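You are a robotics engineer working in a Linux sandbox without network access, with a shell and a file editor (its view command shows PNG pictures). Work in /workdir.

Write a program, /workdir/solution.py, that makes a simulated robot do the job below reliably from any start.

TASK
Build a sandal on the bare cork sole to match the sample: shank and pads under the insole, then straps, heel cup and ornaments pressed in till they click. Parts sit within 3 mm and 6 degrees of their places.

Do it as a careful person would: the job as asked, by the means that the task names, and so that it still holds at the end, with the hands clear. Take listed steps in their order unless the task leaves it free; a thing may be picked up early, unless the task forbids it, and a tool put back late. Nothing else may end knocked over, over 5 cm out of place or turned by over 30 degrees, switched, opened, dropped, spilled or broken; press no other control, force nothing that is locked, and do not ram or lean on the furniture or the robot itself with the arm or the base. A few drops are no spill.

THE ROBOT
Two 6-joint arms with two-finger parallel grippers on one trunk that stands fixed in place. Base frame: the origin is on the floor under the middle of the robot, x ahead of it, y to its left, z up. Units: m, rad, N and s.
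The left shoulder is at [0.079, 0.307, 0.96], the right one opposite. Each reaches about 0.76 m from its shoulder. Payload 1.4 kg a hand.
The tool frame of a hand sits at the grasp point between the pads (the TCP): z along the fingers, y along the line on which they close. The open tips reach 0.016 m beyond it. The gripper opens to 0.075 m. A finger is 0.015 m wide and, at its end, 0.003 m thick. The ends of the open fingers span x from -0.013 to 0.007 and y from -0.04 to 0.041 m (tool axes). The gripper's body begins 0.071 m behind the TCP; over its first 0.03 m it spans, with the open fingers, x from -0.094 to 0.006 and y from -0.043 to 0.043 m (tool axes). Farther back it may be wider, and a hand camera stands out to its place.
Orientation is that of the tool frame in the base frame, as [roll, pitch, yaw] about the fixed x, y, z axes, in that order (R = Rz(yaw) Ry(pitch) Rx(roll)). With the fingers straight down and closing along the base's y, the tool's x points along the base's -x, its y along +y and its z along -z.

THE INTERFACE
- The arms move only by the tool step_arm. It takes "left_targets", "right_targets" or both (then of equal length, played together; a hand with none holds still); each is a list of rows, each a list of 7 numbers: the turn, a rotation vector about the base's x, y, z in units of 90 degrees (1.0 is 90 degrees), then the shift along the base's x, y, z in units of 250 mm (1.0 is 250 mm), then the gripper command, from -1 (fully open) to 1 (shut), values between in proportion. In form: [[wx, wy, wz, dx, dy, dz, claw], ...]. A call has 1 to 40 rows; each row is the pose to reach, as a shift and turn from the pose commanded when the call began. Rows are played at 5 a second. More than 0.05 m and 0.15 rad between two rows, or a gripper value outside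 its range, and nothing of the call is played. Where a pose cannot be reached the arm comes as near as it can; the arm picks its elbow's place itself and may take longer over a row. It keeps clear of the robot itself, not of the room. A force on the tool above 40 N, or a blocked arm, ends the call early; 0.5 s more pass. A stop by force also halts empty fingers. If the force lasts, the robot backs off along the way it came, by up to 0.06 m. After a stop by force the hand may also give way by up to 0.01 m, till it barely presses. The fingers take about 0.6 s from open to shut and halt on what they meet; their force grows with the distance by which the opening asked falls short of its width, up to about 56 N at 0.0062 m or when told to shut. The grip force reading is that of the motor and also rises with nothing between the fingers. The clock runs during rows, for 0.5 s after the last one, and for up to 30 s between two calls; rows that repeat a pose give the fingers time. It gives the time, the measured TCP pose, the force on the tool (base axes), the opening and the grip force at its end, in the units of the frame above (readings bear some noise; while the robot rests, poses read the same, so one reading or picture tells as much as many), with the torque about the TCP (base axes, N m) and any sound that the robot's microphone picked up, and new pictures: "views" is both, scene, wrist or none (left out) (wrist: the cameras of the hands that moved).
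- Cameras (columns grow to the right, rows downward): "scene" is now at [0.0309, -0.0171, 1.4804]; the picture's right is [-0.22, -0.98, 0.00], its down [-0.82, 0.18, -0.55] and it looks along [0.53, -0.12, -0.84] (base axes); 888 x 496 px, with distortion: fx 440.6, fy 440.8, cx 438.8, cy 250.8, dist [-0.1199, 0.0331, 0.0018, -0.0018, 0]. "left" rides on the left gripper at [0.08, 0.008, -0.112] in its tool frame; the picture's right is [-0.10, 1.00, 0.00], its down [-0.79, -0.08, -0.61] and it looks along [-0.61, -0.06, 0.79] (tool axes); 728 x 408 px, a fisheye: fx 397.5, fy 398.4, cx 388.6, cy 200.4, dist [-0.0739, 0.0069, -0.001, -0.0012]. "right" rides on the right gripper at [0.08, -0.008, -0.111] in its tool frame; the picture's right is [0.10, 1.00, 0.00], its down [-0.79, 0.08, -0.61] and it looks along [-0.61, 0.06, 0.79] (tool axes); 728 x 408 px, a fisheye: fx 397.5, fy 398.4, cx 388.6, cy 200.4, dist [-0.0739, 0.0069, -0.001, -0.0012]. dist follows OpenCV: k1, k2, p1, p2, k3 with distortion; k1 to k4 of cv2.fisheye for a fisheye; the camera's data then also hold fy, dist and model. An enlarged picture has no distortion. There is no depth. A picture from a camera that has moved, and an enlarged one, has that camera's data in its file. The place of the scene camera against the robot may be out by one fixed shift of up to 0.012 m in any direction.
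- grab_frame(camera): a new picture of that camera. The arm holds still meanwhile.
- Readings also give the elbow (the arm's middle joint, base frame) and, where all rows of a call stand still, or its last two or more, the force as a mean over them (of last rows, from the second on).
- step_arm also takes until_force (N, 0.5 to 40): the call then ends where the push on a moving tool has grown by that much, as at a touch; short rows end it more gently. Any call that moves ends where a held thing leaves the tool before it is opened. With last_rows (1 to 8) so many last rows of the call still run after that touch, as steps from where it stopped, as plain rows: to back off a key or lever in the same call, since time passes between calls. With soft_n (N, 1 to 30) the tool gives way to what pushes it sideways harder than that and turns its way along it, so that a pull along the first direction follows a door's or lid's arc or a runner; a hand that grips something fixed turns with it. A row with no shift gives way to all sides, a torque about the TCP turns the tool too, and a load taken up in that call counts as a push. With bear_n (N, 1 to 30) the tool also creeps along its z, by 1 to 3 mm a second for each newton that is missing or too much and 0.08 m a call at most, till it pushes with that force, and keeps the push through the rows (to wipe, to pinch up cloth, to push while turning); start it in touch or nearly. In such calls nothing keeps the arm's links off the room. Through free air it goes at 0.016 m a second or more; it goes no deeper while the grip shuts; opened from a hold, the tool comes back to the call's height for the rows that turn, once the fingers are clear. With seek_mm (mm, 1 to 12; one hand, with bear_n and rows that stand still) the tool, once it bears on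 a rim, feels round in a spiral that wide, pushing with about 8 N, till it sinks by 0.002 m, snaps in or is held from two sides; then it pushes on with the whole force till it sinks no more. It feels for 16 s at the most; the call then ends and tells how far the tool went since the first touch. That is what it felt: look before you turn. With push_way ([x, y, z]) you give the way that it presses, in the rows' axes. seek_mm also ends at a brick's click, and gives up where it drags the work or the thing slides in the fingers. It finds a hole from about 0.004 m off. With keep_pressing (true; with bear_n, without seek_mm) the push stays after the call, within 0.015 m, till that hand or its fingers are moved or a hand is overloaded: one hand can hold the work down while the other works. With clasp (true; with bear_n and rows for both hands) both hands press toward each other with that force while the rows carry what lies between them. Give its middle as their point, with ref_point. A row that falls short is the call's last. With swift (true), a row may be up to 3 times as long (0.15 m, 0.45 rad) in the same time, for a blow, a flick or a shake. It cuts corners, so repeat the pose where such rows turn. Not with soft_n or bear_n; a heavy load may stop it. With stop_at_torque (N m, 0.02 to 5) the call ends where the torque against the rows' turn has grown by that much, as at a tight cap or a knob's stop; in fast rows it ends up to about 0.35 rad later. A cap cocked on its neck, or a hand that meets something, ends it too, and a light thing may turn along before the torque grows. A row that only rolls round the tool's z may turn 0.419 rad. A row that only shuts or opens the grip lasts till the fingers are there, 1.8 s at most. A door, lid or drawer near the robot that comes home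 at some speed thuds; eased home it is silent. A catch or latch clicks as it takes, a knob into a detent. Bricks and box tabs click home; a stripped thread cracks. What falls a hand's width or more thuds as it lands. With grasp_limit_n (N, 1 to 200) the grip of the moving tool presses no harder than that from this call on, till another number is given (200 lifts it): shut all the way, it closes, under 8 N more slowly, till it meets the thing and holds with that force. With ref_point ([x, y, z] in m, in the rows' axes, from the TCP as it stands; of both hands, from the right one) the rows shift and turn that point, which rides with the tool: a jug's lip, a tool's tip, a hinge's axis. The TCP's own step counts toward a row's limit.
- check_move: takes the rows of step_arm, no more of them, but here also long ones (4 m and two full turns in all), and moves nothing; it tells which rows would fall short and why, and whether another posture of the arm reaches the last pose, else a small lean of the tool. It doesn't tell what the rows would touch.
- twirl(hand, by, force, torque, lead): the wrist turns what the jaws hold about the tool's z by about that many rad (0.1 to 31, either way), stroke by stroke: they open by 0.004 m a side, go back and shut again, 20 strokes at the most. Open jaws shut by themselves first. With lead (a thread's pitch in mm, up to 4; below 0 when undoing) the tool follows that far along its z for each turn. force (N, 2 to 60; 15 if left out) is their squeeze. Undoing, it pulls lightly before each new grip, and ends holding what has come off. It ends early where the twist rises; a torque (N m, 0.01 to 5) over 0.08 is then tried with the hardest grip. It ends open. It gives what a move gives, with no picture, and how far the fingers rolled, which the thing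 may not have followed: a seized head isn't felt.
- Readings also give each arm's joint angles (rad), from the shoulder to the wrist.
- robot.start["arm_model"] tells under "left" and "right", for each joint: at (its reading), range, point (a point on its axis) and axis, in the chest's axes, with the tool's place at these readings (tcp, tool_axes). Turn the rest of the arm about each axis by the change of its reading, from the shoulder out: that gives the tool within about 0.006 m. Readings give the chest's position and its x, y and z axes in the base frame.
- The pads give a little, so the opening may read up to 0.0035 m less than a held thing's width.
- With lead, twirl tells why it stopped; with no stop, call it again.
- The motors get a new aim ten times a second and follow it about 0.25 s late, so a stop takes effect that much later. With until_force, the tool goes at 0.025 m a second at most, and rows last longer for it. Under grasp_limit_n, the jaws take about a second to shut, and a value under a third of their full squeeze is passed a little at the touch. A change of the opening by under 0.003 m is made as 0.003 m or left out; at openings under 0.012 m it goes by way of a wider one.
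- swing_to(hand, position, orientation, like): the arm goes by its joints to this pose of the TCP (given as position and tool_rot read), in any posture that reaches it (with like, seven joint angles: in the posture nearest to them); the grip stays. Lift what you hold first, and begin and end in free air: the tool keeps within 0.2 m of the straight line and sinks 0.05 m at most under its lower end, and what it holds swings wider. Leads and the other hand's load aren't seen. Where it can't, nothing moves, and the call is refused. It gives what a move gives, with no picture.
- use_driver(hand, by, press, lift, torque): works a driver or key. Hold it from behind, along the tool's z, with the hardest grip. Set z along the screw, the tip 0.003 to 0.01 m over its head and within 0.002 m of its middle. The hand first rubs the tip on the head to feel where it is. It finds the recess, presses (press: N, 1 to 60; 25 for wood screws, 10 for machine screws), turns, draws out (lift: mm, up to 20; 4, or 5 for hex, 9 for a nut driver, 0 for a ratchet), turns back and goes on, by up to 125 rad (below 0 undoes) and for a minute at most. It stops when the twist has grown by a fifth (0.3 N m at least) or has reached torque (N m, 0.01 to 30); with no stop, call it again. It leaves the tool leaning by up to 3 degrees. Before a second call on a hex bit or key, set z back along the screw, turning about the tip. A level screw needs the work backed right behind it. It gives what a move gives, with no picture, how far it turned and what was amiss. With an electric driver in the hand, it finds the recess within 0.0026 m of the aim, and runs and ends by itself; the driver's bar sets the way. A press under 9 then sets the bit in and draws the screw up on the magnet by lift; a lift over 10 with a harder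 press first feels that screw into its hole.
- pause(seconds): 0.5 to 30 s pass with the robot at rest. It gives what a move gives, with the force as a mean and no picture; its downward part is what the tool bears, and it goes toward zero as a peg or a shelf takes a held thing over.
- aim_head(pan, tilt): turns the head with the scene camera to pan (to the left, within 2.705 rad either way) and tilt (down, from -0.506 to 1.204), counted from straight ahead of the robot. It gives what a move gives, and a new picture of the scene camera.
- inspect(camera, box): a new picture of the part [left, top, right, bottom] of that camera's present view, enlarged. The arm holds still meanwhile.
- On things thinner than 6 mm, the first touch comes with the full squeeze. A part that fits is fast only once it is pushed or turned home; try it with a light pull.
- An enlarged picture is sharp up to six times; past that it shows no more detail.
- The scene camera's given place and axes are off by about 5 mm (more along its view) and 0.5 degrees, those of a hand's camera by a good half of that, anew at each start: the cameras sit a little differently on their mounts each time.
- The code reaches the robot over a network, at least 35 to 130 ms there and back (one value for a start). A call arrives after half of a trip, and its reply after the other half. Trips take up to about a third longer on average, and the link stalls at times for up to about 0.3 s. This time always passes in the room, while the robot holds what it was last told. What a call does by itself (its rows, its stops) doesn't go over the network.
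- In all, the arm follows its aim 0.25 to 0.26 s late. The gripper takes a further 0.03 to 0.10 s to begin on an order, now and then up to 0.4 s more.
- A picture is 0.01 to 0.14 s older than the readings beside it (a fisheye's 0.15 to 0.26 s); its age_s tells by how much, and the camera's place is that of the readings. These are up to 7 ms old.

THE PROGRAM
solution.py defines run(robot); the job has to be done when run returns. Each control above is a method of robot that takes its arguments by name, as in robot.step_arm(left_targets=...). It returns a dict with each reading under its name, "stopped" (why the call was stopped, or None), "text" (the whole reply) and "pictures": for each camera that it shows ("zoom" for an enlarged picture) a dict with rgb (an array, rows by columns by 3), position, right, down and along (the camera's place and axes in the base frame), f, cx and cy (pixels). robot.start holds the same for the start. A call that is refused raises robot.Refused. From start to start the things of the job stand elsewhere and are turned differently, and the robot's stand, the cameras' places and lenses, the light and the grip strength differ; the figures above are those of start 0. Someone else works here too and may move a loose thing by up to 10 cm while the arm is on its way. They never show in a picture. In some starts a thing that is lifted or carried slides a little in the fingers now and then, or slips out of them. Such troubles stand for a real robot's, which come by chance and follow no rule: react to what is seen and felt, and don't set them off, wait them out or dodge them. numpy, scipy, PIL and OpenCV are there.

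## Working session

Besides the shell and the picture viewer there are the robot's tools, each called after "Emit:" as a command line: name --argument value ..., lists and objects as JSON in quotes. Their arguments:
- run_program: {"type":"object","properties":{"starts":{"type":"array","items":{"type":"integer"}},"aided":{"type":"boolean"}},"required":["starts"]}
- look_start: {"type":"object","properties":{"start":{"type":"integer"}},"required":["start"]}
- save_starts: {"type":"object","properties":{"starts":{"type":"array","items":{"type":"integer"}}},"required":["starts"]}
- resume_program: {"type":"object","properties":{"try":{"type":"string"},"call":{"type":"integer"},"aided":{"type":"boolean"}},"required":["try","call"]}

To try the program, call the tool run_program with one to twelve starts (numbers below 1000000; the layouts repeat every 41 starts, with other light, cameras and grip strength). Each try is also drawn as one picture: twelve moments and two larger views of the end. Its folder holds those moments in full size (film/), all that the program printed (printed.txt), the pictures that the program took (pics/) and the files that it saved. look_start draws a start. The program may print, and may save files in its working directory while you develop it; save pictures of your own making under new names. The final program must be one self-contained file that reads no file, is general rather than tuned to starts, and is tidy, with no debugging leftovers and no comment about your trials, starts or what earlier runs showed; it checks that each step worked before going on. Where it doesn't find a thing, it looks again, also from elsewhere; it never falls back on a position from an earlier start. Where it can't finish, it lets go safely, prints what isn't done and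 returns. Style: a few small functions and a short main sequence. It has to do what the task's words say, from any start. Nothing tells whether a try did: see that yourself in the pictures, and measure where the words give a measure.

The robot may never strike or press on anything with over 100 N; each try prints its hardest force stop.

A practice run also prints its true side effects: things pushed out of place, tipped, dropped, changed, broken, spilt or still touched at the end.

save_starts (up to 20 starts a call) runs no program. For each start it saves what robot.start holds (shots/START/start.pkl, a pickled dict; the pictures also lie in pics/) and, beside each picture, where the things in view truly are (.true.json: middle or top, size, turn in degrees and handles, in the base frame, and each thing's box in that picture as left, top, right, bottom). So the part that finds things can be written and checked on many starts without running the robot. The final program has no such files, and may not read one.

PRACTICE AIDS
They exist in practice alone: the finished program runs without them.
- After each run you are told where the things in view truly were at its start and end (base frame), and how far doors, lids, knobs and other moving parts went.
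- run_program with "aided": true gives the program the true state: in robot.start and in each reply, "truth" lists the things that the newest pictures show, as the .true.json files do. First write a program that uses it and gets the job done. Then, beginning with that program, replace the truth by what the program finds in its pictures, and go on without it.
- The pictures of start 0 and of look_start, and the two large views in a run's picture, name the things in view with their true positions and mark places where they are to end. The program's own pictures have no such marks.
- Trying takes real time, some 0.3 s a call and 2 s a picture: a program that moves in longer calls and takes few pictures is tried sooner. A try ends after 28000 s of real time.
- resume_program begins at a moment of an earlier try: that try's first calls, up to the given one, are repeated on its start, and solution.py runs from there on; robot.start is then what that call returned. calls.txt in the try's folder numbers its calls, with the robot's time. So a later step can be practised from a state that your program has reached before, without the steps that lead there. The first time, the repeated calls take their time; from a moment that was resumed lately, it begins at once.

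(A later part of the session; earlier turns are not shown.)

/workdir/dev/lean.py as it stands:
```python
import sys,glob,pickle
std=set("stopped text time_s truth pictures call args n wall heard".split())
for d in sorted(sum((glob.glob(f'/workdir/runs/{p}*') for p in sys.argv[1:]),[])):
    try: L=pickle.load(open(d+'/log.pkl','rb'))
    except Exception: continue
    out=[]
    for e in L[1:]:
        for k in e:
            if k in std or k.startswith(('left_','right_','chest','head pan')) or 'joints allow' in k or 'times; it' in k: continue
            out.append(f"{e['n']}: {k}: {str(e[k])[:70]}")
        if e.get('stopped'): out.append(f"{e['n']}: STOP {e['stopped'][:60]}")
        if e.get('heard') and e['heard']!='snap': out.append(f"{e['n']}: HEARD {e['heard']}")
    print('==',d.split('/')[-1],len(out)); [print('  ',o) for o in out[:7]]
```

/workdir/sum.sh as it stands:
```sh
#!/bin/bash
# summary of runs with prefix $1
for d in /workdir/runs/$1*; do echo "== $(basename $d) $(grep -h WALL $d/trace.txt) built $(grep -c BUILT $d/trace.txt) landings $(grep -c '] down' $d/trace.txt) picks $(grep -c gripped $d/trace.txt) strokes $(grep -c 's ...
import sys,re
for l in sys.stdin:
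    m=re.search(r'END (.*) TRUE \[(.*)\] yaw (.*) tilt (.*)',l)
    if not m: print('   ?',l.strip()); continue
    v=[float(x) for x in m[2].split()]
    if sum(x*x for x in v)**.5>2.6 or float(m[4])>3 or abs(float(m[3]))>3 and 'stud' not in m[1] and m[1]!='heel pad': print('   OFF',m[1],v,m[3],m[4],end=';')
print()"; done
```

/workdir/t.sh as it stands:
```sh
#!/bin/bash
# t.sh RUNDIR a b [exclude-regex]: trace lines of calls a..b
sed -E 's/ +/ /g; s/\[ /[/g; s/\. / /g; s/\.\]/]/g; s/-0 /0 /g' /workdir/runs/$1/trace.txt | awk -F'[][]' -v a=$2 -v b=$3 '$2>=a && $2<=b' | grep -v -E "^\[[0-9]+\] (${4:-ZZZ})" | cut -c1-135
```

Emit:
run_program --starts '[88,97,98,99,100,101,102,103]' --aided true

```text
start 88: the program ran to its end; ended at 1233 s after 596 calls; force stops 0; side effects: none; picture: runs/076_start88/film.png
truly, at the start (base frame, m): cork sole middle [0.48, 0.275, 0.757], turned -178.0 degrees; shoe shank middle [0.511, 0.541, 0.755], turned -153.0 degrees; heel pad middle [0.357, 0.368, 0.744], turned 175.0 degrees; forefoot pad middle [0.373, 0.425, 0.744], turned -1.0 degrees; leather insole middle [0.364, 0.585, 0.756], turned -173.0 degrees; heel cup middle [0.381, 0.234, 0.763], turned 89.0 degrees; toe strap middle [0.554, -0.221, 0.749], turned -86.0 degrees; wide strap middle [0.559, 0.023, 0.757], turned -83.0 degrees; instep strap middle [0.317, -0.178, 0.753], turned -97.0 degrees; small dome stud middle [0.532, -0.15, 0.747], turned 81.0 degrees; sandal buckle middle [0.455, 0.003, 0.762], turned 178.0 degrees; large dome stud middle [0.391, -0.146, 0.747], turned -155.0 degrees; vacuum flask middle [0.4, -0.52, 1.086], turned 0.0 degrees; mug middle [0.36, -0.68, 1.007], turned 150.0 degrees; ornament stand middle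 [0.417, 0.004, 0.749], turned -92.0 degrees; finished sandal middle [0.614, 0.287, 0.795], turned 174.0 degrees
truly, at the end (base frame, m): cork sole middle [0.479, 0.275, 0.757], turned -178.0 degrees; shoe shank middle [0.48, 0.293, 0.768], turned -178.0 degrees; heel pad middle [0.477, 0.365, 0.766], turned -10.0 degrees; forefoot pad middle [0.48, 0.222, 0.766], turned 2.0 degrees; leather insole middle [0.479, 0.276, 0.773], turned -178.0 degrees; heel cup middle [0.477, 0.375, 0.793], turned -178.0 degrees; toe strap middle [0.48, 0.201, 0.782], turned 2.0 degrees; wide strap middle [0.482, 0.245, 0.791], turned 2.0 degrees; instep strap middle [0.481, 0.297, 0.802], turned -178.0 degrees; small dome stud middle [0.48, 0.201, 0.802], turned 137.0 degrees; sandal buckle middle [0.482, 0.245, 0.818], turned -178.0 degrees; large dome stud middle [0.481, 0.297, 0.842], turned -92.0 degrees; vacuum flask middle [0.4, -0.52, 1.086], turned 0.0 degrees; flask cup middle [0.4, -0.52, 1.192], turned 0.0 degrees; mug middle [0.36, -0.68, 1.007], turned 150.0 degrees; insole rest middle [0.364, 0.586, 0.747], turned -83.0 degrees
truly, parts that move: top tool chest drawer slides from 0 (shut) to 375 (open) mm: 0 at the start, 0 to 0 on the way, 0 at the end
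heel cup: the fingers missed the heel cup

start 97: the program ran to its end; ended at 1123 s after 555 calls; force stops 0; side effects: none; picture: runs/076_start97/film.png
truly, at the start (base frame, m): cork sole middle [0.385, 0.047, 0.757], turned 179.0 degrees; shoe shank middle [0.396, 0.308, 0.755], turned 178.0 degrees; heel pad middle [0.269, 0.178, 0.744], turned -95.0 degrees; forefoot pad middle [0.471, 0.331, 0.744], turned 139.0 degrees; leather insole middle [0.254, 0.401, 0.756], turned -169.0 degrees; heel cup middle [0.316, -0.193, 0.763], turned -11.0 degrees; toe strap middle [0.229, -0.386, 0.749], turned -170.0 degrees; wide strap middle [0.417, -0.133, 0.757], turned -178.0 degrees; instep strap middle [0.256, -0.074, 0.753], turned -44.0 degrees; small dome stud middle [0.232, -0.281, 0.747], turned -173.0 degrees; sandal buckle middle [0.477, -0.292, 0.762], turned 176.0 degrees; large dome stud middle [0.437, -0.359, 0.747], turned 164.0 degrees; ornament stand middle [0.44, -0.289, 0.749], turned -94.0 degrees; sample sign middle [0.54, -0.155, 0.765], turned -90.0 degrees; finished sandal middle [0.521, 0.049, 0.795], turned -176.0 degrees; shank block middle [0.396, 0.308, 0.746], turned -92.0 degrees
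truly, at the end (base frame, m): cork sole middle [0.383, 0.047, 0.757], turned 179.0 degrees; shoe shank middle [0.385, 0.065, 0.768], turned -1.0 degrees; heel pad middle [0.385, 0.137, 0.766], turned -91.0 degrees; forefoot pad middle [0.381, -0.007, 0.766], turned 179.0 degrees; leather insole middle [0.383, 0.047, 0.773], turned 179.0 degrees; heel cup middle [0.386, 0.147, 0.793], turned 179.0 degrees; toe strap middle [0.379, -0.027, 0.782], turned 179.0 degrees; wide strap middle [0.384, 0.017, 0.791], turned 179.0 degrees; instep strap middle [0.386, 0.069, 0.802], turned -1.0 degrees; small dome stud middle [0.379, -0.027, 0.802], turned 125.0 degrees; sandal buckle middle [0.384, 0.017, 0.818], turned 179.0 degrees; large dome stud middle [0.386, 0.069, 0.842], turned 82.0 degrees; insole rest middle [0.254, 0.403, 0.747], turned -79.0 degrees; vacuum flask middle [0.3, -0.72, 1.086], turned 0.0 degrees; shank block middle [0.395, 0.304, 0.746], turned -93.0 degrees
instep strap: the instep strap is not where it was

start 98: the program ran to its end; ended at 1129 s after 555 calls; force stops 0; side effects: none; picture: runs/076_start98/film.png
truly, at the start (base frame, m): cork sole middle [0.35, 0.057, 0.757], turned 176.0 degrees; shoe shank middle [0.482, 0.245, 0.755], turned -163.0 degrees; heel pad middle [0.194, 0.158, 0.744], turned -179.0 degrees; forefoot pad middle [0.434, 0.426, 0.744], turned -85.0 degrees; leather insole middle [0.259, 0.328, 0.756], turned -171.0 degrees; heel cup middle [0.36, -0.152, 0.763], turned 23.0 degrees; toe strap middle [0.232, 0.035, 0.749], turned 139.0 degrees; wide strap middle [0.266, -0.393, 0.757], turned -81.0 degrees; instep strap middle [0.195, -0.344, 0.753], turned -84.0 degrees; small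 dome stud middle [0.496, -0.129, 0.747], turned -62.0 degrees; sandal buckle middle [0.386, -0.236, 0.762], turned -175.0 degrees; large dome stud middle [0.357, -0.331, 0.747], turned -62.0 degrees; ornament stand middle [0.348, -0.239, 0.749], turned -85.0 degrees; insole rest middle [0.26, 0.329, 0.747], turned -81.0 degrees; finished sandal middle [0.496, 0.052, 0.795], turned -178.0 degrees; shank block middle [0.482, 0.245, 0.746], turned -73.0 degrees
truly, at the end (base frame, m): cork sole middle [0.348, 0.057, 0.757], turned 176.0 degrees; shoe shank middle [0.35, 0.075, 0.768], turned -4.0 degrees; heel pad middle [0.355, 0.147, 0.766], turned 102.0 degrees; forefoot pad middle [0.343, 0.004, 0.766], turned 176.0 degrees; leather insole middle [0.347, 0.057, 0.773], turned 176.0 degrees; heel cup middle [0.356, 0.157, 0.793], turned 176.0 degrees; toe strap middle [0.34, -0.016, 0.782], turned 176.0 degrees; wide strap middle [0.347, 0.027, 0.791], turned -4.0 degrees; instep strap middle [0.351, 0.079, 0.802], turned 176.0 degrees; small dome stud middle [0.34, -0.016, 0.802], turned 56.0 degrees; sandal buckle middle [0.347, 0.027, 0.818], turned 176.0 degrees; large dome stud middle [0.351, 0.079, 0.842], turned -170.0 degrees; insole rest middle [0.26, 0.329, 0.747], turned -81.0 degrees; vacuum flask middle [0.3, -0.72, 1.086], turned 0.0 degrees; ornament stand middle [0.348, -0.239, 0.749], turned -85.0 degrees
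shank: the shank is not where it was
shank: the shank is not where it was

start 99: the program ran to its end; ended at 890 s after 418 calls; force stops 0; side effects: none; picture: runs/076_start99/film.png
truly, at the start (base frame, m): cork sole middle [0.381, 0.194, 0.757], turned -176.0 degrees; shoe shank middle [0.369, 0.43, 0.755], turned -160.0 degrees; heel pad middle [0.179, 0.298, 0.744], turned -18.0 degrees; forefoot pad middle [0.543, 0.408, 0.744], turned 93.0 degrees; leather insole middle [0.263, 0.375, 0.756], turned 177.0 degrees; heel cup middle [0.519, -0.341, 0.763], turned 36.0 degrees; toe strap middle [0.287, -0.09, 0.749], turned 8.0 degrees; wide strap middle [0.309, -0.298, 0.757], turned 60.0 degrees; instep strap middle [0.201, -0.214, 0.753], turned 106.0 degrees; small dome stud middle [0.362, -0.114, 0.747], turned -101.0 degrees; sandal buckle middle [0.542, -0.224, 0.762], turned 180.0 degrees; large dome stud middle [0.373, 0.017, 0.747], turned -110.0 degrees; insole rest middle [0.263, 0.376, 0.747], turned -93.0 degrees; shank block middle [0.369, 0.43, 0.746], turned -70.0 degrees; finished sandal middle [0.526, 0.093, 0.795], turned 179.0 degrees; sample sign middle [0.54, -0.105, 0.765], turned -90.0 degrees
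truly, at the end (base frame, m): cork sole middle [0.382, 0.194, 0.757], turned -176.0 degrees; shoe shank middle [0.382, 0.211, 0.768], turned 4.0 degrees; heel pad middle [0.376, 0.284, 0.766], turned 111.0 degrees; forefoot pad middle [0.385, 0.14, 0.766], turned 4.0 degrees; leather insole middle [0.206, 0.434, 0.75], turned 166.0 degrees; heel cup middle [0.519, -0.341, 0.763], turned 36.0 degrees; toe strap middle [0.287, -0.09, 0.749], turned 8.0 degrees; wide strap middle [0.309, -0.298, 0.757], turned 60.0 degrees; instep strap middle [0.201, -0.214, 0.753], turned 106.0 degrees; small dome stud middle [0.362, -0.114, 0.747], turned -101.0 degrees; sandal buckle middle [0.542, -0.224, 0.762], turned 180.0 degrees; large dome stud middle [0.373, 0.017, 0.747], turned -110.0 degrees; vacuum flask middle [0.3, -0.67, 1.086], turned 0.0 degrees; insole rest middle [0.242, 0.367, 0.747], turned -95.0 degrees; shank block middle [0.369, 0.43, 0.746], turned -70.0 degrees; mug middle [0.26, -0.83, 1.007], turned 150.0 degrees
shank: the shank is not where it was
heel pad: the fingers missed the heel pad
heel pad: the fingers missed the heel pad
heel pad: the fingers missed the heel pad
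heel pad: the fingers missed the heel pad
heel pad: the arm is held up
heel pad: the fingers missed the heel pad
insole: no hand can get at the insole
insole: no hand can get at the insole
insole: no hand can get at the insole
insole: no hand can get at the insole
insole: no hand can get at the insole
insole: no hand can get at the insole
insole: no hand can get at the insole
insole: no hand can get at the insole
insole: no hand can get at the insole
insole: no hand can get at the insole
Stopped: the insole could not be fitted. Not fitted: insole, toe strap, wide strap, instep strap, heel cup, small stud, buckle, large stud.

start 100: the program ran to its end; ended at 1472 s after 694 calls; force stops 0; side effects: none; picture: runs/076_start100/film.png
truly, at the start (base frame, m): cork sole middle [0.372, 0.012, 0.757], turned 179.0 degrees; shoe shank middle [0.328, 0.264, 0.755], turned -163.0 degrees; heel pad middle [0.452, 0.263, 0.744], turned -66.0 degrees; forefoot pad middle [0.469, 0.341, 0.744], turned 95.0 degrees; leather insole middle [0.235, 0.177, 0.756], turned 179.0 degrees; heel cup middle [0.386, -0.223, 0.763], turned 81.0 degrees; toe strap middle [0.264, -0.084, 0.749], turned 147.0 degrees; wide strap middle [0.289, -0.206, 0.757], turned -53.0 degrees; instep strap middle [0.238, -0.377, 0.753], turned -105.0 degrees; small dome stud middle [0.427, -0.171, 0.747], turned 174.0 degrees; sandal buckle middle [0.51, -0.32, 0.762], turned 172.0 degrees; large dome stud middle [0.425, -0.369, 0.747], turned -108.0 degrees; insole rest middle [0.236, 0.178, 0.747], turned -91.0 degrees; shank block middle [0.328, 0.264, 0.746], turned -73.0 degrees; finished sandal middle [0.508, 0.066, 0.795], turned -175.0 degrees; sample sign middle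 [0.54, -0.205, 0.765], turned -90.0 degrees
truly, at the end (base frame, m): cork sole middle [0.372, 0.01, 0.757], turned -180.0 degrees; shoe shank middle [0.374, 0.027, 0.768], turned -180.0 degrees; heel pad middle [0.372, 0.1, 0.766], turned -129.0 degrees; forefoot pad middle [0.373, -0.044, 0.766], turned 1.0 degrees; leather insole middle [0.372, 0.01, 0.773], turned -180.0 degrees; heel cup middle [0.373, 0.11, 0.793], turned -180.0 degrees; toe strap middle [0.37, -0.064, 0.782], turned -180.0 degrees; wide strap middle [0.374, -0.02, 0.791], turned 0.0 degrees; instep strap middle [0.374, 0.032, 0.802], turned -180.0 degrees; small dome stud middle [0.37, -0.064, 0.802], turned 25.0 degrees; sandal buckle middle [0.374, -0.02, 0.818], turned -180.0 degrees; large dome stud middle [0.374, 0.032, 0.842], turned 176.0 degrees; shank block middle [0.333, 0.273, 0.746], turned -71.0 degrees; insole rest middle [0.236, 0.178, 0.747], turned -91.0 degrees
instep strap: the instep strap is not where it was
instep strap: the instep strap is not where it was
instep strap: the instep strap is nowhere to be seen
small stud: the small stud is not at its place

start 101: the program ran to its end; ended at 1109 s after 553 calls; force stops 0; side effects: none; picture: runs/076_start101/film.png
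truly, at the start (base frame, m): cork sole middle [0.398, 0.105, 0.757], turned 0.0 degrees; shoe shank middle [0.414, 0.352, 0.755], turned -153.0 degrees; heel pad middle [0.253, 0.241, 0.744], turned -35.0 degrees; forefoot pad middle [0.59, 0.414, 0.744], turned -117.0 degrees; leather insole middle [0.312, 0.418, 0.756], turned 176.0 degrees; heel cup middle [0.453, -0.118, 0.763], turned -99.0 degrees; toe strap middle [0.271, 0.127, 0.749], turned -67.0 degrees; wide strap middle [0.322, -0.106, 0.757], turned 60.0 degrees; instep strap middle [0.493, -0.361, 0.753], turned -140.0 degrees; small dome stud middle [0.279, 0.043, 0.747], turned 62.0 degrees; sandal buckle middle [0.462, -0.221, 0.762], turned 169.0 degrees; large dome stud middle [0.486, -0.015, 0.747], turned 125.0 degrees; shank block middle [0.414, 0.352, 0.746], turned -63.0 degrees; insole rest middle [0.312, 0.42, 0.747], turned -94.0 degrees; finished sandal middle [0.523, 0.194, 0.795], turned -175.0 degrees; ornament stand middle [0.425, -0.213, 0.749], turned -101.0 degrees
truly, at the end (base frame, m): cork sole middle [0.398, 0.106, 0.757], turned 0.0 degrees; shoe shank middle [0.396, 0.089, 0.768], turned 180.0 degrees; heel pad middle [0.397, 0.016, 0.766], turned 73.0 degrees; forefoot pad middle [0.398, 0.159, 0.766], turned 180.0 degrees; leather insole middle [0.399, 0.105, 0.773], turned 0.0 degrees; heel cup middle [0.398, 0.006, 0.793], turned 0.0 degrees; toe strap middle [0.401, 0.179, 0.782], turned 0.0 degrees; wide strap middle [0.397, 0.135, 0.791], turned -180.0 degrees; instep strap middle [0.397, 0.083, 0.802], turned 180.0 degrees; small dome stud middle [0.401, 0.179, 0.802], turned 168.0 degrees; sandal buckle middle [0.397, 0.135, 0.818], turned 0.0 degrees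; large dome stud middle [0.397, 0.083, 0.842], turned -86.0 degrees; insole rest middle [0.312, 0.42, 0.747], turned -94.0 degrees; vacuum flask middle [0.35, -0.67, 1.086], turned 0.0 degrees; flask cup middle [0.35, -0.67, 1.192], turned 0.0 degrees; shank block middle [0.414, 0.352, 0.746], turned -63.0 degrees
forefoot pad: the forefoot pad is not where it was

start 102: the program ran to its end; ended at 1019 s after 488 calls; force stops 0; side effects: none; picture: runs/076_start102/film.png
truly, at the start (base frame, m): cork sole middle [0.543, 0.009, 0.757], turned 174.0 degrees; shoe shank middle [0.556, 0.259, 0.755], turned -155.0 degrees; heel pad middle [0.616, 0.507, 0.744], turned -57.0 degrees; forefoot pad middle [0.394, 0.148, 0.744], turned 153.0 degrees; leather insole middle [0.387, 0.324, 0.756], turned -175.0 degrees; heel cup middle [0.457, -0.38, 0.763], turned -123.0 degrees; toe strap middle [0.397, -0.003, 0.749], turned 127.0 degrees; wide strap middle [0.407, -0.265, 0.757], turned -19.0 degrees; instep strap middle [0.62, -0.321, 0.753], turned -157.0 degrees; small dome stud middle [0.383, -0.166, 0.747], turned -109.0 degrees; sandal buckle middle [0.589, -0.201, 0.762], turned 179.0 degrees; large dome stud middle [0.44, 0.047, 0.747], turned 172.0 degrees; insole rest middle [0.387, 0.325, 0.747], turned -85.0 degrees; ornament stand middle [0.552, -0.2, 0.749], turned -91.0 degrees; shank block middle [0.556, 0.259, 0.746], turned -65.0 degrees; finished sandal middle [0.675, 0.058, 0.795], turned 179.0 degrees
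truly, at the end (base frame, m): cork sole middle [0.54, 0.009, 0.757], turned 174.0 degrees; shoe shank middle [0.544, 0.026, 0.768], turned 174.0 degrees; heel pad middle [0.55, 0.099, 0.766], turned -95.0 degrees; forefoot pad middle [0.535, -0.045, 0.766], turned 173.0 degrees; leather insole middle [0.541, 0.008, 0.773], turned 174.0 degrees; heel cup middle [0.552, 0.108, 0.793], turned 174.0 degrees; toe strap middle [0.53, -0.064, 0.782], turned -6.0 degrees; wide strap middle [0.539, -0.021, 0.791], turned -6.0 degrees; instep strap middle [0.545, 0.031, 0.802], turned 174.0 degrees; small dome stud middle [0.53, -0.064, 0.802], turned -173.0 degrees; sandal buckle middle [0.539, -0.021, 0.818], turned 174.0 degrees; large dome stud middle [0.545, 0.031, 0.842], turned 165.0 degrees; insole rest middle [0.387, 0.325, 0.747], turned -85.0 degrees; vacuum flask middle [0.45, -0.72, 1.086], turned 0.0 degrees

start 103: the program ran to its end; ended at 1053 s after 539 calls; force stops 0; side effects: none; picture: runs/076_start103/film.png
truly, at the start (base frame, m): cork sole middle [0.383, 0.057, 0.757], turned 180.0 degrees; shoe shank middle [0.366, 0.269, 0.755], turned 180.0 degrees; heel pad middle [0.418, 0.409, 0.744], turned 145.0 degrees; forefoot pad middle [0.475, 0.297, 0.744], turned -35.0 degrees; leather insole middle [0.254, 0.245, 0.756], turned -170.0 degrees; heel cup middle [0.501, -0.41, 0.763], turned 151.0 degrees; toe strap middle [0.347, -0.122, 0.749], turned 22.0 degrees; wide strap middle [0.271, -0.252, 0.757], turned 69.0 degrees; instep strap middle [0.25, -0.003, 0.753], turned 71.0 degrees; small dome stud middle [0.426, -0.401, 0.747], turned 177.0 degrees; sandal buckle middle [0.472, -0.325, 0.762], turned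 180.0 degrees; large dome stud middle [0.447, -0.277, 0.747], turned 180.0 degrees; insole rest middle [0.254, 0.246, 0.747], turned -80.0 degrees; shank block middle [0.366, 0.269, 0.746], turned -90.0 degrees; finished sandal middle [0.509, 0.021, 0.795], turned -178.0 degrees; ornament stand middle [0.435, -0.325, 0.749], turned -90.0 degrees
truly, at the end (base frame, m): cork sole middle [0.382, 0.058, 0.757], turned 180.0 degrees; shoe shank middle [0.385, 0.075, 0.768], turned 180.0 degrees; heel pad middle [0.383, 0.148, 0.766], turned -49.0 degrees; forefoot pad middle [0.381, 0.004, 0.766], turned 0.0 degrees; leather insole middle [0.382, 0.057, 0.773], turned 180.0 degrees; heel cup middle [0.384, 0.157, 0.793], turned 179.0 degrees; toe strap middle [0.38, -0.016, 0.782], turned 0.0 degrees; wide strap middle [0.384, 0.028, 0.791], turned 180.0 degrees; instep strap middle [0.384, 0.08, 0.802], turned 180.0 degrees; small dome stud middle [0.38, -0.016, 0.802], turned -93.0 degrees; sandal buckle middle [0.384, 0.028, 0.818], turned -179.0 degrees; large dome stud middle [0.384, 0.08, 0.842], turned -107.0 degrees; insole rest middle [0.254, 0.246, 0.747], turned -80.0 degrees; vacuum flask middle [0.3, -0.77, 1.086], turned 0.0 degrees; shank block middle [0.366, 0.269, 0.746], turned -90.0 degrees; ornament stand middle [0.435, -0.325, 0.749], turned -90.0 degrees
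```

```bash
cd /workdir; ./sum.sh 076 5 | cut -c1-200; python3 dev/lean.py 076 | grep -v "so far"; ./t.sh 076_start99 60 330 "sole|carrier|evenness|buckle|stand|small stud|large|sign|sample|landed|aim|hold|toe|wide|instep|heel cup|forefoot|calib" | head -90
```

```text
== 076_start100 [694] WALL 1534 MB 492 built 11 landings 13 picks 21 strokes 2
[360] TROUBLE the instep strap is not where it was
[384] TROUBLE the instep strap is not where it was
[424] TROUBLE the instep strap is nowhere to be seen
[564] TROUBLE the small stud is not at its place

== 076_start101 [553] WALL 1288 MB 477 built 11 landings 14 picks 17 strokes 0
[122] TROUBLE the forefoot pad is not where it was

== 076_start102 [488] WALL 1208 MB 476 built 11 landings 13 picks 15 strokes 0

== 076_start103 [539] WALL 1141 MB 466 built 11 landings 11 picks 17 strokes 1

== 076_start88 [596] WALL 1326 MB 485 built 11 landings 14 picks 19 strokes 1
[373] TROUBLE the fingers missed the heel cup

== 076_start97 [555] WALL 1213 MB 467 built 11 landings 13 picks 19 strokes 0
[320] TROUBLE the instep strap is not where it was

== 076_start98 [555] WALL 1276 MB 480 built 11 landings 12 picks 17 strokes 0
[60] TROUBLE the shank is not where it was
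[78] TROUBLE the shank is not where it was

== 076_start99 [417] WALL 913 MB 452 built 3 landings 3 picks 9 strokes 1
[89] TROUBLE the shank is not where it was
[170] TROUBLE the fingers missed the heel pad
[194] TROUBLE the fingers missed the heel pad
[220] TROUBLE the fingers missed the heel pad
[243] TROUBLE the fingers missed the heel pad
   OFF insole [-176.0, 240.0, -23.1] -18.0 13;   OFF toe strap [-97.8, -209.8, -33.2] 4.0 90;   OFF wide strap [-76.7, -462.1, -34.1] 56.0 90;   OFF instep strap [-181.5, -430.2, -49.2] -78.0 90;   OF
== 076_start100 0
== 076_start101 0
== 076_start102 45
   439: stopped in row 5 (right hand): the arm was blocked (hand on something outside); the commanded pose is
   439: STOP stopped in row 5 (right hand): the arm was blocked (hand on 
   441: stopped in row 8 (right hand): the arm was blocked (hand on something outside); the commanded pose is
   441: STOP stopped in row 8 (right hand): the arm was blocked (hand on 
== 076_start103 0
== 076_start88 0
== 076_start97 0
== 076_start98 0
== 076_start99 8
   174: left hand out of reach, approached as far as the arm can: row 7 (row 7: the arm would meet the robot's body; short by 0.004 m an
   198: left hand out of reach, approached as far as the arm can: row 2 (row 2: the arm would meet the robot's body; short by 0.004 m an
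   200: left hand out of reach, approached as far as the arm can: row 1 (row 1: the arm would meet the robot's body; short by 0.03 m and
   247: left hand out of reach, approached as far as the arm can: row 7 (row 7: the arm would meet the robot's body; short by 0.003 m an
   248: left hand out of reach, approached as far as the arm can: row 1 (row 1: the arm would meet the robot's body; short by 0.026 m an
   273: left hand out of reach, approached as far as the arm can: row 3 (row 3: the arm would meet the robot's body; short by 0.011 m an
   294: left hand out of reach, approached as far as the arm can: row 3 (row 3: the arm would meet the robot's body; short by 0.004 m an
[60] residuals [1.1 0.8 1 0.4 0.9 0.5]
[60] CHECKPOINT calibrated t 134.8 wall 207
[63] scan [46.5 -16 74 ] {'buckle': array([543., -225., 763]), 'large stud': array([372., 17., 747])}
[65] scan [46.5 -34.4 74 ] {}
[68] scan [26.5 -16 74 ] {}
[72] scan [46.5 2.4 74 ] {}
[76] scan [26.5 -34.4 74 ] {}
[78] shank r q 0.46 n 500 [-6.6 -3.3 0.5 0 0 0.9]
[78] scan [26.5 2.4 74 ] {}
[83] scan [46.5 20.8 74 ] {}
[85] insole l q 0.94 n 473 [-2.1 2 1.9 -0.5 0.1 0.7]
[85] scan [26.5 20.8 74 ] {'heel pad': array([173., 298., 744])}
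[89] shank r q 0.54 n 247 [-2.6 -19.2 -1.8 -0.7 -33.8 -0.6]
[89] TROUBLE the shank is not where it was
[92] scan [21.5 -1.1 74 ] {}
[106] scan [26.5 2.4 74 ] {}
[108] scan [26.5 -16 74 ] {}
[111] insole l q 0.96 n 470 [0 -0.2 1.9 -0.5 0.1 -0.2]
[111] scan [26.5 20.8 74 ] {}
[114] scan [46.5 2.4 74 ] {}
[119] scan [46.5 -16 74 ] {}
[122] scan [26.5 -34.4 74 ] {}
[126] scan [46.5 20.8 74 ] {}
[129] insole l q 0.87 n 492 [-0.8 3 3.7 -0.1 0 0 ]
[129] heel pad l q 0.84 n 496 [-1.3 -1.4 -3 0.1 -0.1 0.4]
[129] scan [26.5 39.2 74 ] {'shank': array([364., 430., 752])}
[131] shank l q 0.90 n 357 [1.1 2 0.5 0 0 0.2]
[133] shank l q 0.91 n 499 [-0.4 0.7 -1.3 -1.2 -0.5 0 ]
[136] felt shank [0.1 0.9 -0.9] [0.6, -0.5, 0.5]
[139] at grasp [1.9 0.3 0.2 2.7 -3.9 2.4]
[140] gripped shank 12.9 13.999999999985999 26.5
[149] down [-0.3 0.3 -2 -0.1 0.5 -0.1] TRUE [-0.4 -0.2 -2.1] yaw -1.0 tilt 1
[153] part shank l q 1.00 n 467 [-0.1 0.4 -0.3 0.2 -0.5 0.1]
[153] unseated 0.5706020573820413 TRUE [-0.4 -0.2 -0.1] yaw 0.0 tilt 0
[153] BUILT shank TRUE [-0.4 -0.2 -0.1] yaw 0.0 tilt 0
[153] CHECKPOINT shank t 394.3 wall 454
[155] heel pad l q 0.89 n 491 [-1.2 3 -2.5 -0.1 0.1 1.4]
[157] heel pad l q 0.88 n 498 [-0.2 -0.7 3.4 0.3 0.1 -0.8]
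[160] felt heel pad [0.7 0.2 0.3] [0.9, -1.0, 3.5]
[163] at grasp [-0.3 0.1 -5.7 -12.3 -7.6 2.2]
[164] at grasp [0.6 -0.4 -5.9 -10.9 -11.5 0 ]
[165] at grasp [1.1 -0.9 -6 -9.3 -14.5 2.4]
[166] at grasp [1.9 -1.8 -6.1 -12.6 -17.6 4.5]
[167] at grasp [2.6 -2 -6.2 -12.7 -19.1 4.8]
[168] at grasp [3.1 -2.1 -6.2 -12.9 -20.9 4.2]
[170] gripped heel pad 0.0 35.700000097981246 17.9
[170] TROUBLE the fingers missed the heel pad
[177] insole l q 0.89 n 484 [-7.1 4 3.5 -0.1 0.3 -0.6]
[177] scan [21.5 30.1 74 ] {'heel pad': array([173., 300., 743])}
[179] heel pad l q 0.93 n 500 [-3.1 -2.4 -0.9 0 0.2 -0.3]
[179] insole l q 0.95 n 265 [-4.1 -2.5 0.5 -0.2 -0.2 0.2]
[181] heel pad l q 0.91 n 500 [0.3 -0.3 1.4 0 0 0.4]
[184] felt heel pad [1.8 0.8 2.8] [0.3, -0.2, 7.7]
[187] at grasp [-0.6 -0.9 -5.5 -4.2 -0.4 2.8]
[188] at grasp [-0.7 -1 -5.8 -1.7 -4.7 0.2]
[189] at grasp [-0.5 -1.3 -6.2 0.1 -10.3 -2.6]
[190] at grasp [-0.3 -0.7 -6.2 0.2 -11.2 1.4]
[191] at grasp [0.5 -0.5 -6.6 0.7 -13.1 2.1]
[192] at grasp [0.4 -1 -6.5 0.8 -12.9 -2.9]
[194] gripped heel pad 1.0 35.700000097981246 1.3
[194] TROUBLE the fingers missed the heel pad
[203] insole l q 0.49 n 467 [-6.4 9.7 -0.2 0.1 -0.1 -0.2]
[203] scan [21.5 29.6 74 ] {'heel pad': array([172., 299., 742])}
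[205] heel pad l q 0.92 n 498 [-2 1 -2.1 0 0.1 -0.8]
[205] insole l q 0.52 n 408 [-9.1 8 -1.2 0.2 -0.1 -0.7]
[207] heel pad l q 0.91 n 499 [-0.1 -1.3 2.9 -0.2 0.3 0.8]
[210] felt heel pad [2.9 0.2 0.5] [0.3, 0.7, 2.1]
[213] at grasp [-1.4 -0.7 -5.3 -10.1 -4.1 -1.6]
[214] at grasp [4.5 -0.6 -6 -3.1 -18.6 0.7]
[215] at grasp [3.8 -0.6 -6.8 -4 -35.3 -1.4]
[216] at grasp [4.5 -0.2 -6.3 -3.8 -28 0.3]
[217] at grasp [5.4 -0.8 -6.5 -4.3 -30.6 -0.9]
[218] at grasp [5.5 -0.6 -6.8 -5.2 -36.8 0.9]
[220] gripped heel pad 0.0 35.700000097981246 41.3
[220] TROUBLE the fingers missed the heel pad
[226] insole l q 0.91 n 352 [-27 18.4 -2.1 0.2 -0.3 -2.4]
[226] scan [21.5 29.9 74 ] {'heel pad': array([170., 299., 744])}
[228] heel pad l q 0.85 n 333 [-2.3 0.2 -1.7 0 -0.1 2.7]
[230] heel pad l q 0.87 n 348 [-0.4 -0.3 2.3 0.1 -0.3 0.1]
[233] felt heel pad [0.5 0 2.9] [0.2, -0.3, 3.7]
[236] at grasp [2 -3.2 -7.3 -19.3 -24.7 15.2]
[237] at grasp [4.4 -2.8 -6.8 -26.1 -30.3 2 ]
[238] at grasp [5.7 -2.4 -6.9 -14.6 -30.1 -0.2]
[239] at grasp [5.5 -2.7 -7 -14 -31.5 -1.1]
[240] at grasp [5.4 -2.3 -7 -11.8 -32.8 1.5]
[241] at grasp [4.9 -1.8 -7.2 -13.8 -37 2.1]
[243] gripped heel pad 0.0 35.700000097981246 12.9
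[243] TROUBLE the fingers missed the heel pad
[250] TROUBLE the arm is held up
[252] insole l q 0.76 n 379 [-4.1 10.9 -4.5 0.6 -0.9 2.8]
```

```bash
cd /workdir && wc -l src/*.py && cat src/80_work.py src/90_main.py
```

```text
   219 src/10_geom.py
   199 src/20_models.py
   188 src/30_vision.py
   237 src/40_find.py
   199 src/50_arm.py
   357 src/60_plan.py
   282 src/70_bench.py
   139 src/80_work.py
   257 src/85_fit.py
   107 src/90_main.py
  2184 total


# ---------------------------------------------------------------- taking and putting down

SQUEEZE = {"insole": 20, "heel pad": 20, "forefoot pad": 20}
SMALL = ("heel pad", "forefoot pad", *CARRIERS)


def approach(bench, name, plan):
    """Brings a hand close to the part and sees exactly where that lies. Gives the hand, the grasp and the tool's pose."""
    last = None
    for habit in (1, 4, 20, 40, 80, 80):
        hand, grasp, tool = plan.choose(bench.poses[name], bench.room(name), habit)
        off = gap(backed(tool, STANDOFF), hand.tool)
        if hand is last and np.linalg.norm(off[:3]) < 0.006 and np.linalg.norm(off[3:]) < 0.06:
            return hand, grasp, tool
        hand.opening = grasp.opening if hand is last else max(grasp.opening, 60)
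        hovers, play = hand.inverse(np.array([backed(tool, by) for by in (STANDOFF, 0.05, 0.07, 0.09)]))
        clear = (play > 0.03) & (bench.room().clearance(hand, hovers, hand_balls(hand.opening))[0] > 0.01)
        hand.tried = hovers[:1]
        bench.travel(hand, hovers[0 if hand is last else np.flatnonzero(clear).max(initial=0)])
        watch(bench, hand, name, 0.008 if hand is last else 0.025, wide=hand is not last)
        last = hand
    raise Trouble(f"the hand does not get to the {name}")


def held_points(hand):
    return apply(hand.tool @ hand.hold, few(SOLIDS[hand.held].points))


def check_hold(bench, hand, picture=None, spread=(0.001, 0.0003, 0.001, 0.01, 0.03, 0.01)):
    """Measures how the part sits between the fingers, where it may have slid. A small part's range takes a close look."""
    name, tool, wide = hand.held, hand.tool, picture is not None
    picture, solid = picture or hand.look(held_points(hand)), (CLOSE_UP if hand.grasp.final else SOLIDS)[name]
    T, others, pads = tool @ hand.hold, bench.in_view(hand, name), tool @ shift(0, 0, 0.012)

    def fits():
        slack = belief(T, pads, (0.004, 0.0005, 0.004, 0.04, 0.15, 0.04))
        rough = (Fit([(picture, others)], SOLIDS[name], T, slack, reaches(picture, tool, 5),
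                     swung(picture, SOLIDS[name], T, reach, others[-1:])).T for reach in (0.002, 0.012))
        for guess in itertools.chain([T], rough):
            yield Fit([(picture, others)], solid, guess, belief(guess, pads, spread), reaches(picture, tool, 2), count=800)

    fit = best_fit(fits())
    trace("hold " + name, hand, picture, solid, fit, T, others)
    if doubtful(name, fit, 0.75 if name == "shank" and not wide and not hand.failed else 0.4):
        raise Trouble(f"the {name} is not held as it should be")
    step, ray = middle_of(name, fit.T) - middle_of(name, T), unit(middle_of(name, T) - picture.T[:3, 3])
    slid = np.ptp(picture.pixels(apply(np.array([fit.T, T]), solid.points)), axis=0).max() / picture.scale(T[:3, 3])
    steady = wide and name in ("shank", *SMALL) and slid < 0.9 * MM
    hand.hold = inv(tool) @ (shift(step - ray * (ray @ step)) @ T if steady else fit.T)
    if wide and name in SMALL and not steady:
        check_hold(bench, hand, spread=(0.004, 0.0005, 0.004, 0.04, 0.1, 0.04))


def feel(hand, name, T, tool):
    """The shift from where a part seems to lie to where it is felt: on its top, or for a stud on the table beside it."""
    ray = unit(middle_of(name, T) - (hand.tool @ hand.mount)[:3, 3])
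    opening, height = (hand.opening, TABLE_Z + lowest(name, T)) if name in STUDS else (0, top_of(name, T)[2])
    hand.grip(opening)
    touch = raised(tool, height - apply(tool, tips(0))[:, 2].min())
    hand.reach(backed(raised(touch, 0.007), 0.015), raised(touch, 0.007))
    hand.reach(raised(touch, -0.005), free=False)
    rise = np.clip((hand.tool - touch)[2, 3], -0.006, 0.006)
    trace("felt", name, gap(hand.tool, touch)[:3] * 1000, hand.reading("ft_force"))
    hand.reach(raised(touch, rise + 0.006))
    return shift(rise * np.r_[ray[2] * ray[:2], 1])


def pick(bench, name, plan):
    hand, grasp, tool = approach(bench, name, plan)
    T, hand.opening = bench.poses[name], grasp.opening
    tilted = perched(name, T) or name not in STUDS and T[2, 2] < 0.99
    if tilted or name in UPPERS or name == "shank" and not grasp.final:
        hand.reach(backed(tool, 0.02), tool)
    else:
        tool = feel(hand, name, T, tool) @ tool
        hand.grip(grasp.opening)
        hand.reach(tool)
    for slack in np.linspace(1, 1.5, 6) * MM:
        off = gap(tool, hand.tool)
        trace("at grasp", off * 1000)
        if -0.6 < off[2] / slack < 1.1 and np.linalg.norm(off[:3]) < 2.2 * slack:
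            break
        if off[2] < -8 * MM:
            hand.reach(raised(hand.tool, 0.02))
            raise Trouble("something is in the way of the fingers")
        hand.reach(tool)
    hand.held, hand.grasp, hand.origin = name, grasp, hand.tool
    hand.hold = shift((inv(hand.tool) @ tool)[:3, 3] * [1, 0, 1]) @ inv(grasp.T)
    del bench.poses[name]
    hand.grip(0, grasp_limit_n=SQUEEZE.get(name, 30))
    trace("gripped", name, hand.width, grasp.width, hand.reading("finger_force"))
    if hand.width < 0.4 * grasp.width - 1:
        raise Trouble(f"the fingers missed the {name}")
    hand.reach(raised(tool, 0.025))
    check_hold(bench, hand, spread=(0.001, 0.0005, 0.001, *[0.02 if name in PADS else 0.04] * 3))
    return hand


def let_go(hand):
    """Opens the fingers and draws them back; gives the pose at which the part was left."""
    T, tool = hand.tool @ hand.hold, hand.tool
    hand.push(tool, T[:3, 3], 0 * UP, 1)
    hand.grip(max(hand.grasp.opening, 13))
    hand.held = None
    hand.reach(tool @ shift(0.008 * hand.grasp.away), tool @ shift(0.025 * hand.grasp.away))
    return T


def put_down(bench, hand, goal):
    name = hand.held
    bench.travel(hand, hand.inverse(raised(goal, 0.02) @ inv(hand.hold))[0])
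    with contextlib.suppress(Trouble):
        check_hold(bench, hand)
    hand.reach(raised(goal, 0.005) @ inv(hand.hold), raised(goal, -0.003) @ inv(hand.hold), free=False)
    trace("put down", gap(hand.tool @ hand.hold, goal) * 1000)
    bench.poses[name] = settled(name, let_go(hand))
    bench.strayed |= {name} & set(CARRIERS)


def put_back(bench, hand):
    """Takes what the hand still holds to where it came from."""
    hand.grip(0)
    if hand.width > 1:
        hand.reach(raised(hand.tool, 0.015))
        bench.travel(hand, hand.inverse(raised(hand.origin, 0.02))[0])
        hand.reach(raised(hand.origin, 0.006), hand.origin, free=False)


def empty(bench, hand, seated):
    """Frees a hand after a mishap; its part is put back unless it is seated."""
    if not seated:
        with contextlib.suppress(*MISHAPS):
            put_back(bench, hand)
    bench.poses[hand.held] = hand.tool @ hand.hold
    with contextlib.suppress(*MISHAPS):
        let_go(hand)
    hand.held = None


# ---------------------------------------------------------------- the job

def locate(bench, name, near=None, overall=True):
    """Finds a thing: close to where it was last, then from the head, then all over the table with the hands' cameras."""
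    if near is not None and name not in bench.poses:
        scan(bench, np.r_[np.clip(near[:2, 3], bench.table[0] + 0.05, bench.table[1] - 0.05), TABLE_Z])
    if overall and name not in bench.poses:
        survey(bench)
    grid = [np.r_[bench.table[0] + (x, y), TABLE_Z] for y in np.linspace(0.14, 1.06, 6) for x in (0.1, 0.3)]
    neighbour = bench.poses.get(SUPPORTS.get(name, ("stand",))[0]) if near is None else near
    for spot in sorted(grid, key=lambda spot: 0 if neighbour is None else np.linalg.norm(spot - neighbour[:3, 3])):
        if name not in bench.poses:
            scan(bench, spot)
    if name not in bench.poses:
        raise Missing(f"the {name} is nowhere to be seen")


def recover(bench, name, T, within, slack):
    """Coaxes an inlay that was seen at T into its hollow, if it is no farther than this from there; tells whether it did."""
    seat_pose = bench.poses["sole"] @ SEATS[name]
    twin = min(twins_of(name), key=lambda twin: np.linalg.norm(gap(T, seat_pose @ twin)))
    if name not in INLAYS or unseated(name, T, seat_pose @ twin) > within:
        return False
    hand, bench.poses[name] = min(bench.hands, key=lambda hand: np.linalg.norm(hand.base - T[:3, 3])), T
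    hand.opening, tool = 0, fingertip_at(bench, hand, name, top_of(name, T), 0)
    bench.travel(hand, hand.inverse(raised(tool, 0.025))[0])
    coax(bench, hand, name, T, twin, slack)
    return True


def attempt(bench, name, last, tries):
    """One try at a part that was last seen in this pose against the sole."""
    if "sole" in bench.strayed:
        survey(bench)
        bench.strayed.remove("sole")
    last = None if last is None else bench.poses["sole"] @ last
    if tries % 2 and last is not None and recover(bench, name, last, 0.02, 0.2 * (tries - 1) * MM):
        return
    locate(bench, name, last, overall=tries % 3 != 2)
    if not (tries and recover(bench, name, bench.poses[name], 0.008 if name == "insole" else 0.003, 0.2 * tries * MM)):
        install(bench, name)


def build(bench, name):
    """Installs one part, and starts on it afresh after any mishap."""
    last, before = None, len(bench.rig.clicks)
    for hand in bench.hands:
        hand.tried, hand.failed = [], []
    for tries in range(10):
        try:
            return attempt(bench, name, last, tries)
        except MISHAPS as trouble:
            print(f"{name}: {trouble}")
            trace("TROUBLE", trouble)
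            if isinstance(trouble, Missing) and tries > 3:
                break
        clicked = name not in INLAYS and bench.rig.clicked(before)
        for hand in bench.hands:
            hand.tried, hand.failed = [], [*hand.failed, *hand.tried]
            if hand.held:
                empty(bench, hand, clicked)
        if clicked:
            return
        last = inv(bench.poses["sole"]) @ bench.poses.pop(name) if name in bench.poses else last
        bench.strayed.add(name)
    raise Trouble(f"the {name} could not be fitted")


def secure(bench):
    """Presses the ornaments, and their straps with them, once more if a part was heard to come loose."""
    for name, hand in itertools.product(CARRIERS, bench.hands):
        if sum(bench.rig.clicks) < len(UPPERS) + len(CARRIERS):
            with contextlib.suppress(Trouble):
                press_home(bench, hand, name)
    if sum(bench.rig.clicks) < len(UPPERS) + len(CARRIERS):
        print("A part came loose again and could not be pressed home.")


def prepare(bench):
    """Learns where the table and all things are, and where the hands truly are."""
    for hand in bench.hands:
        hand.synchronise()
    survey(bench)
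    locate(bench, "sole")
    calibrate(bench)
    for name in wanted(bench):
        with contextlib.suppress(Trouble):
            locate(bench, name, overall=False)


def run(robot):
    bench = Bench(robot)
    try:
        prepare(bench)
        for name in SEATS:
            build(bench, name)
            bench.built += (name,)
            bench.poses.pop(name, None)
            trace("built", name)
        secure(bench)
    except MISHAPS as trouble:
        print(f"Stopped: {trouble}. Not fitted: {', '.join(loose(bench))}.")
    for hand in bench.hands:
        with contextlib.suppress(*MISHAPS):
            bench.park(hand)
```

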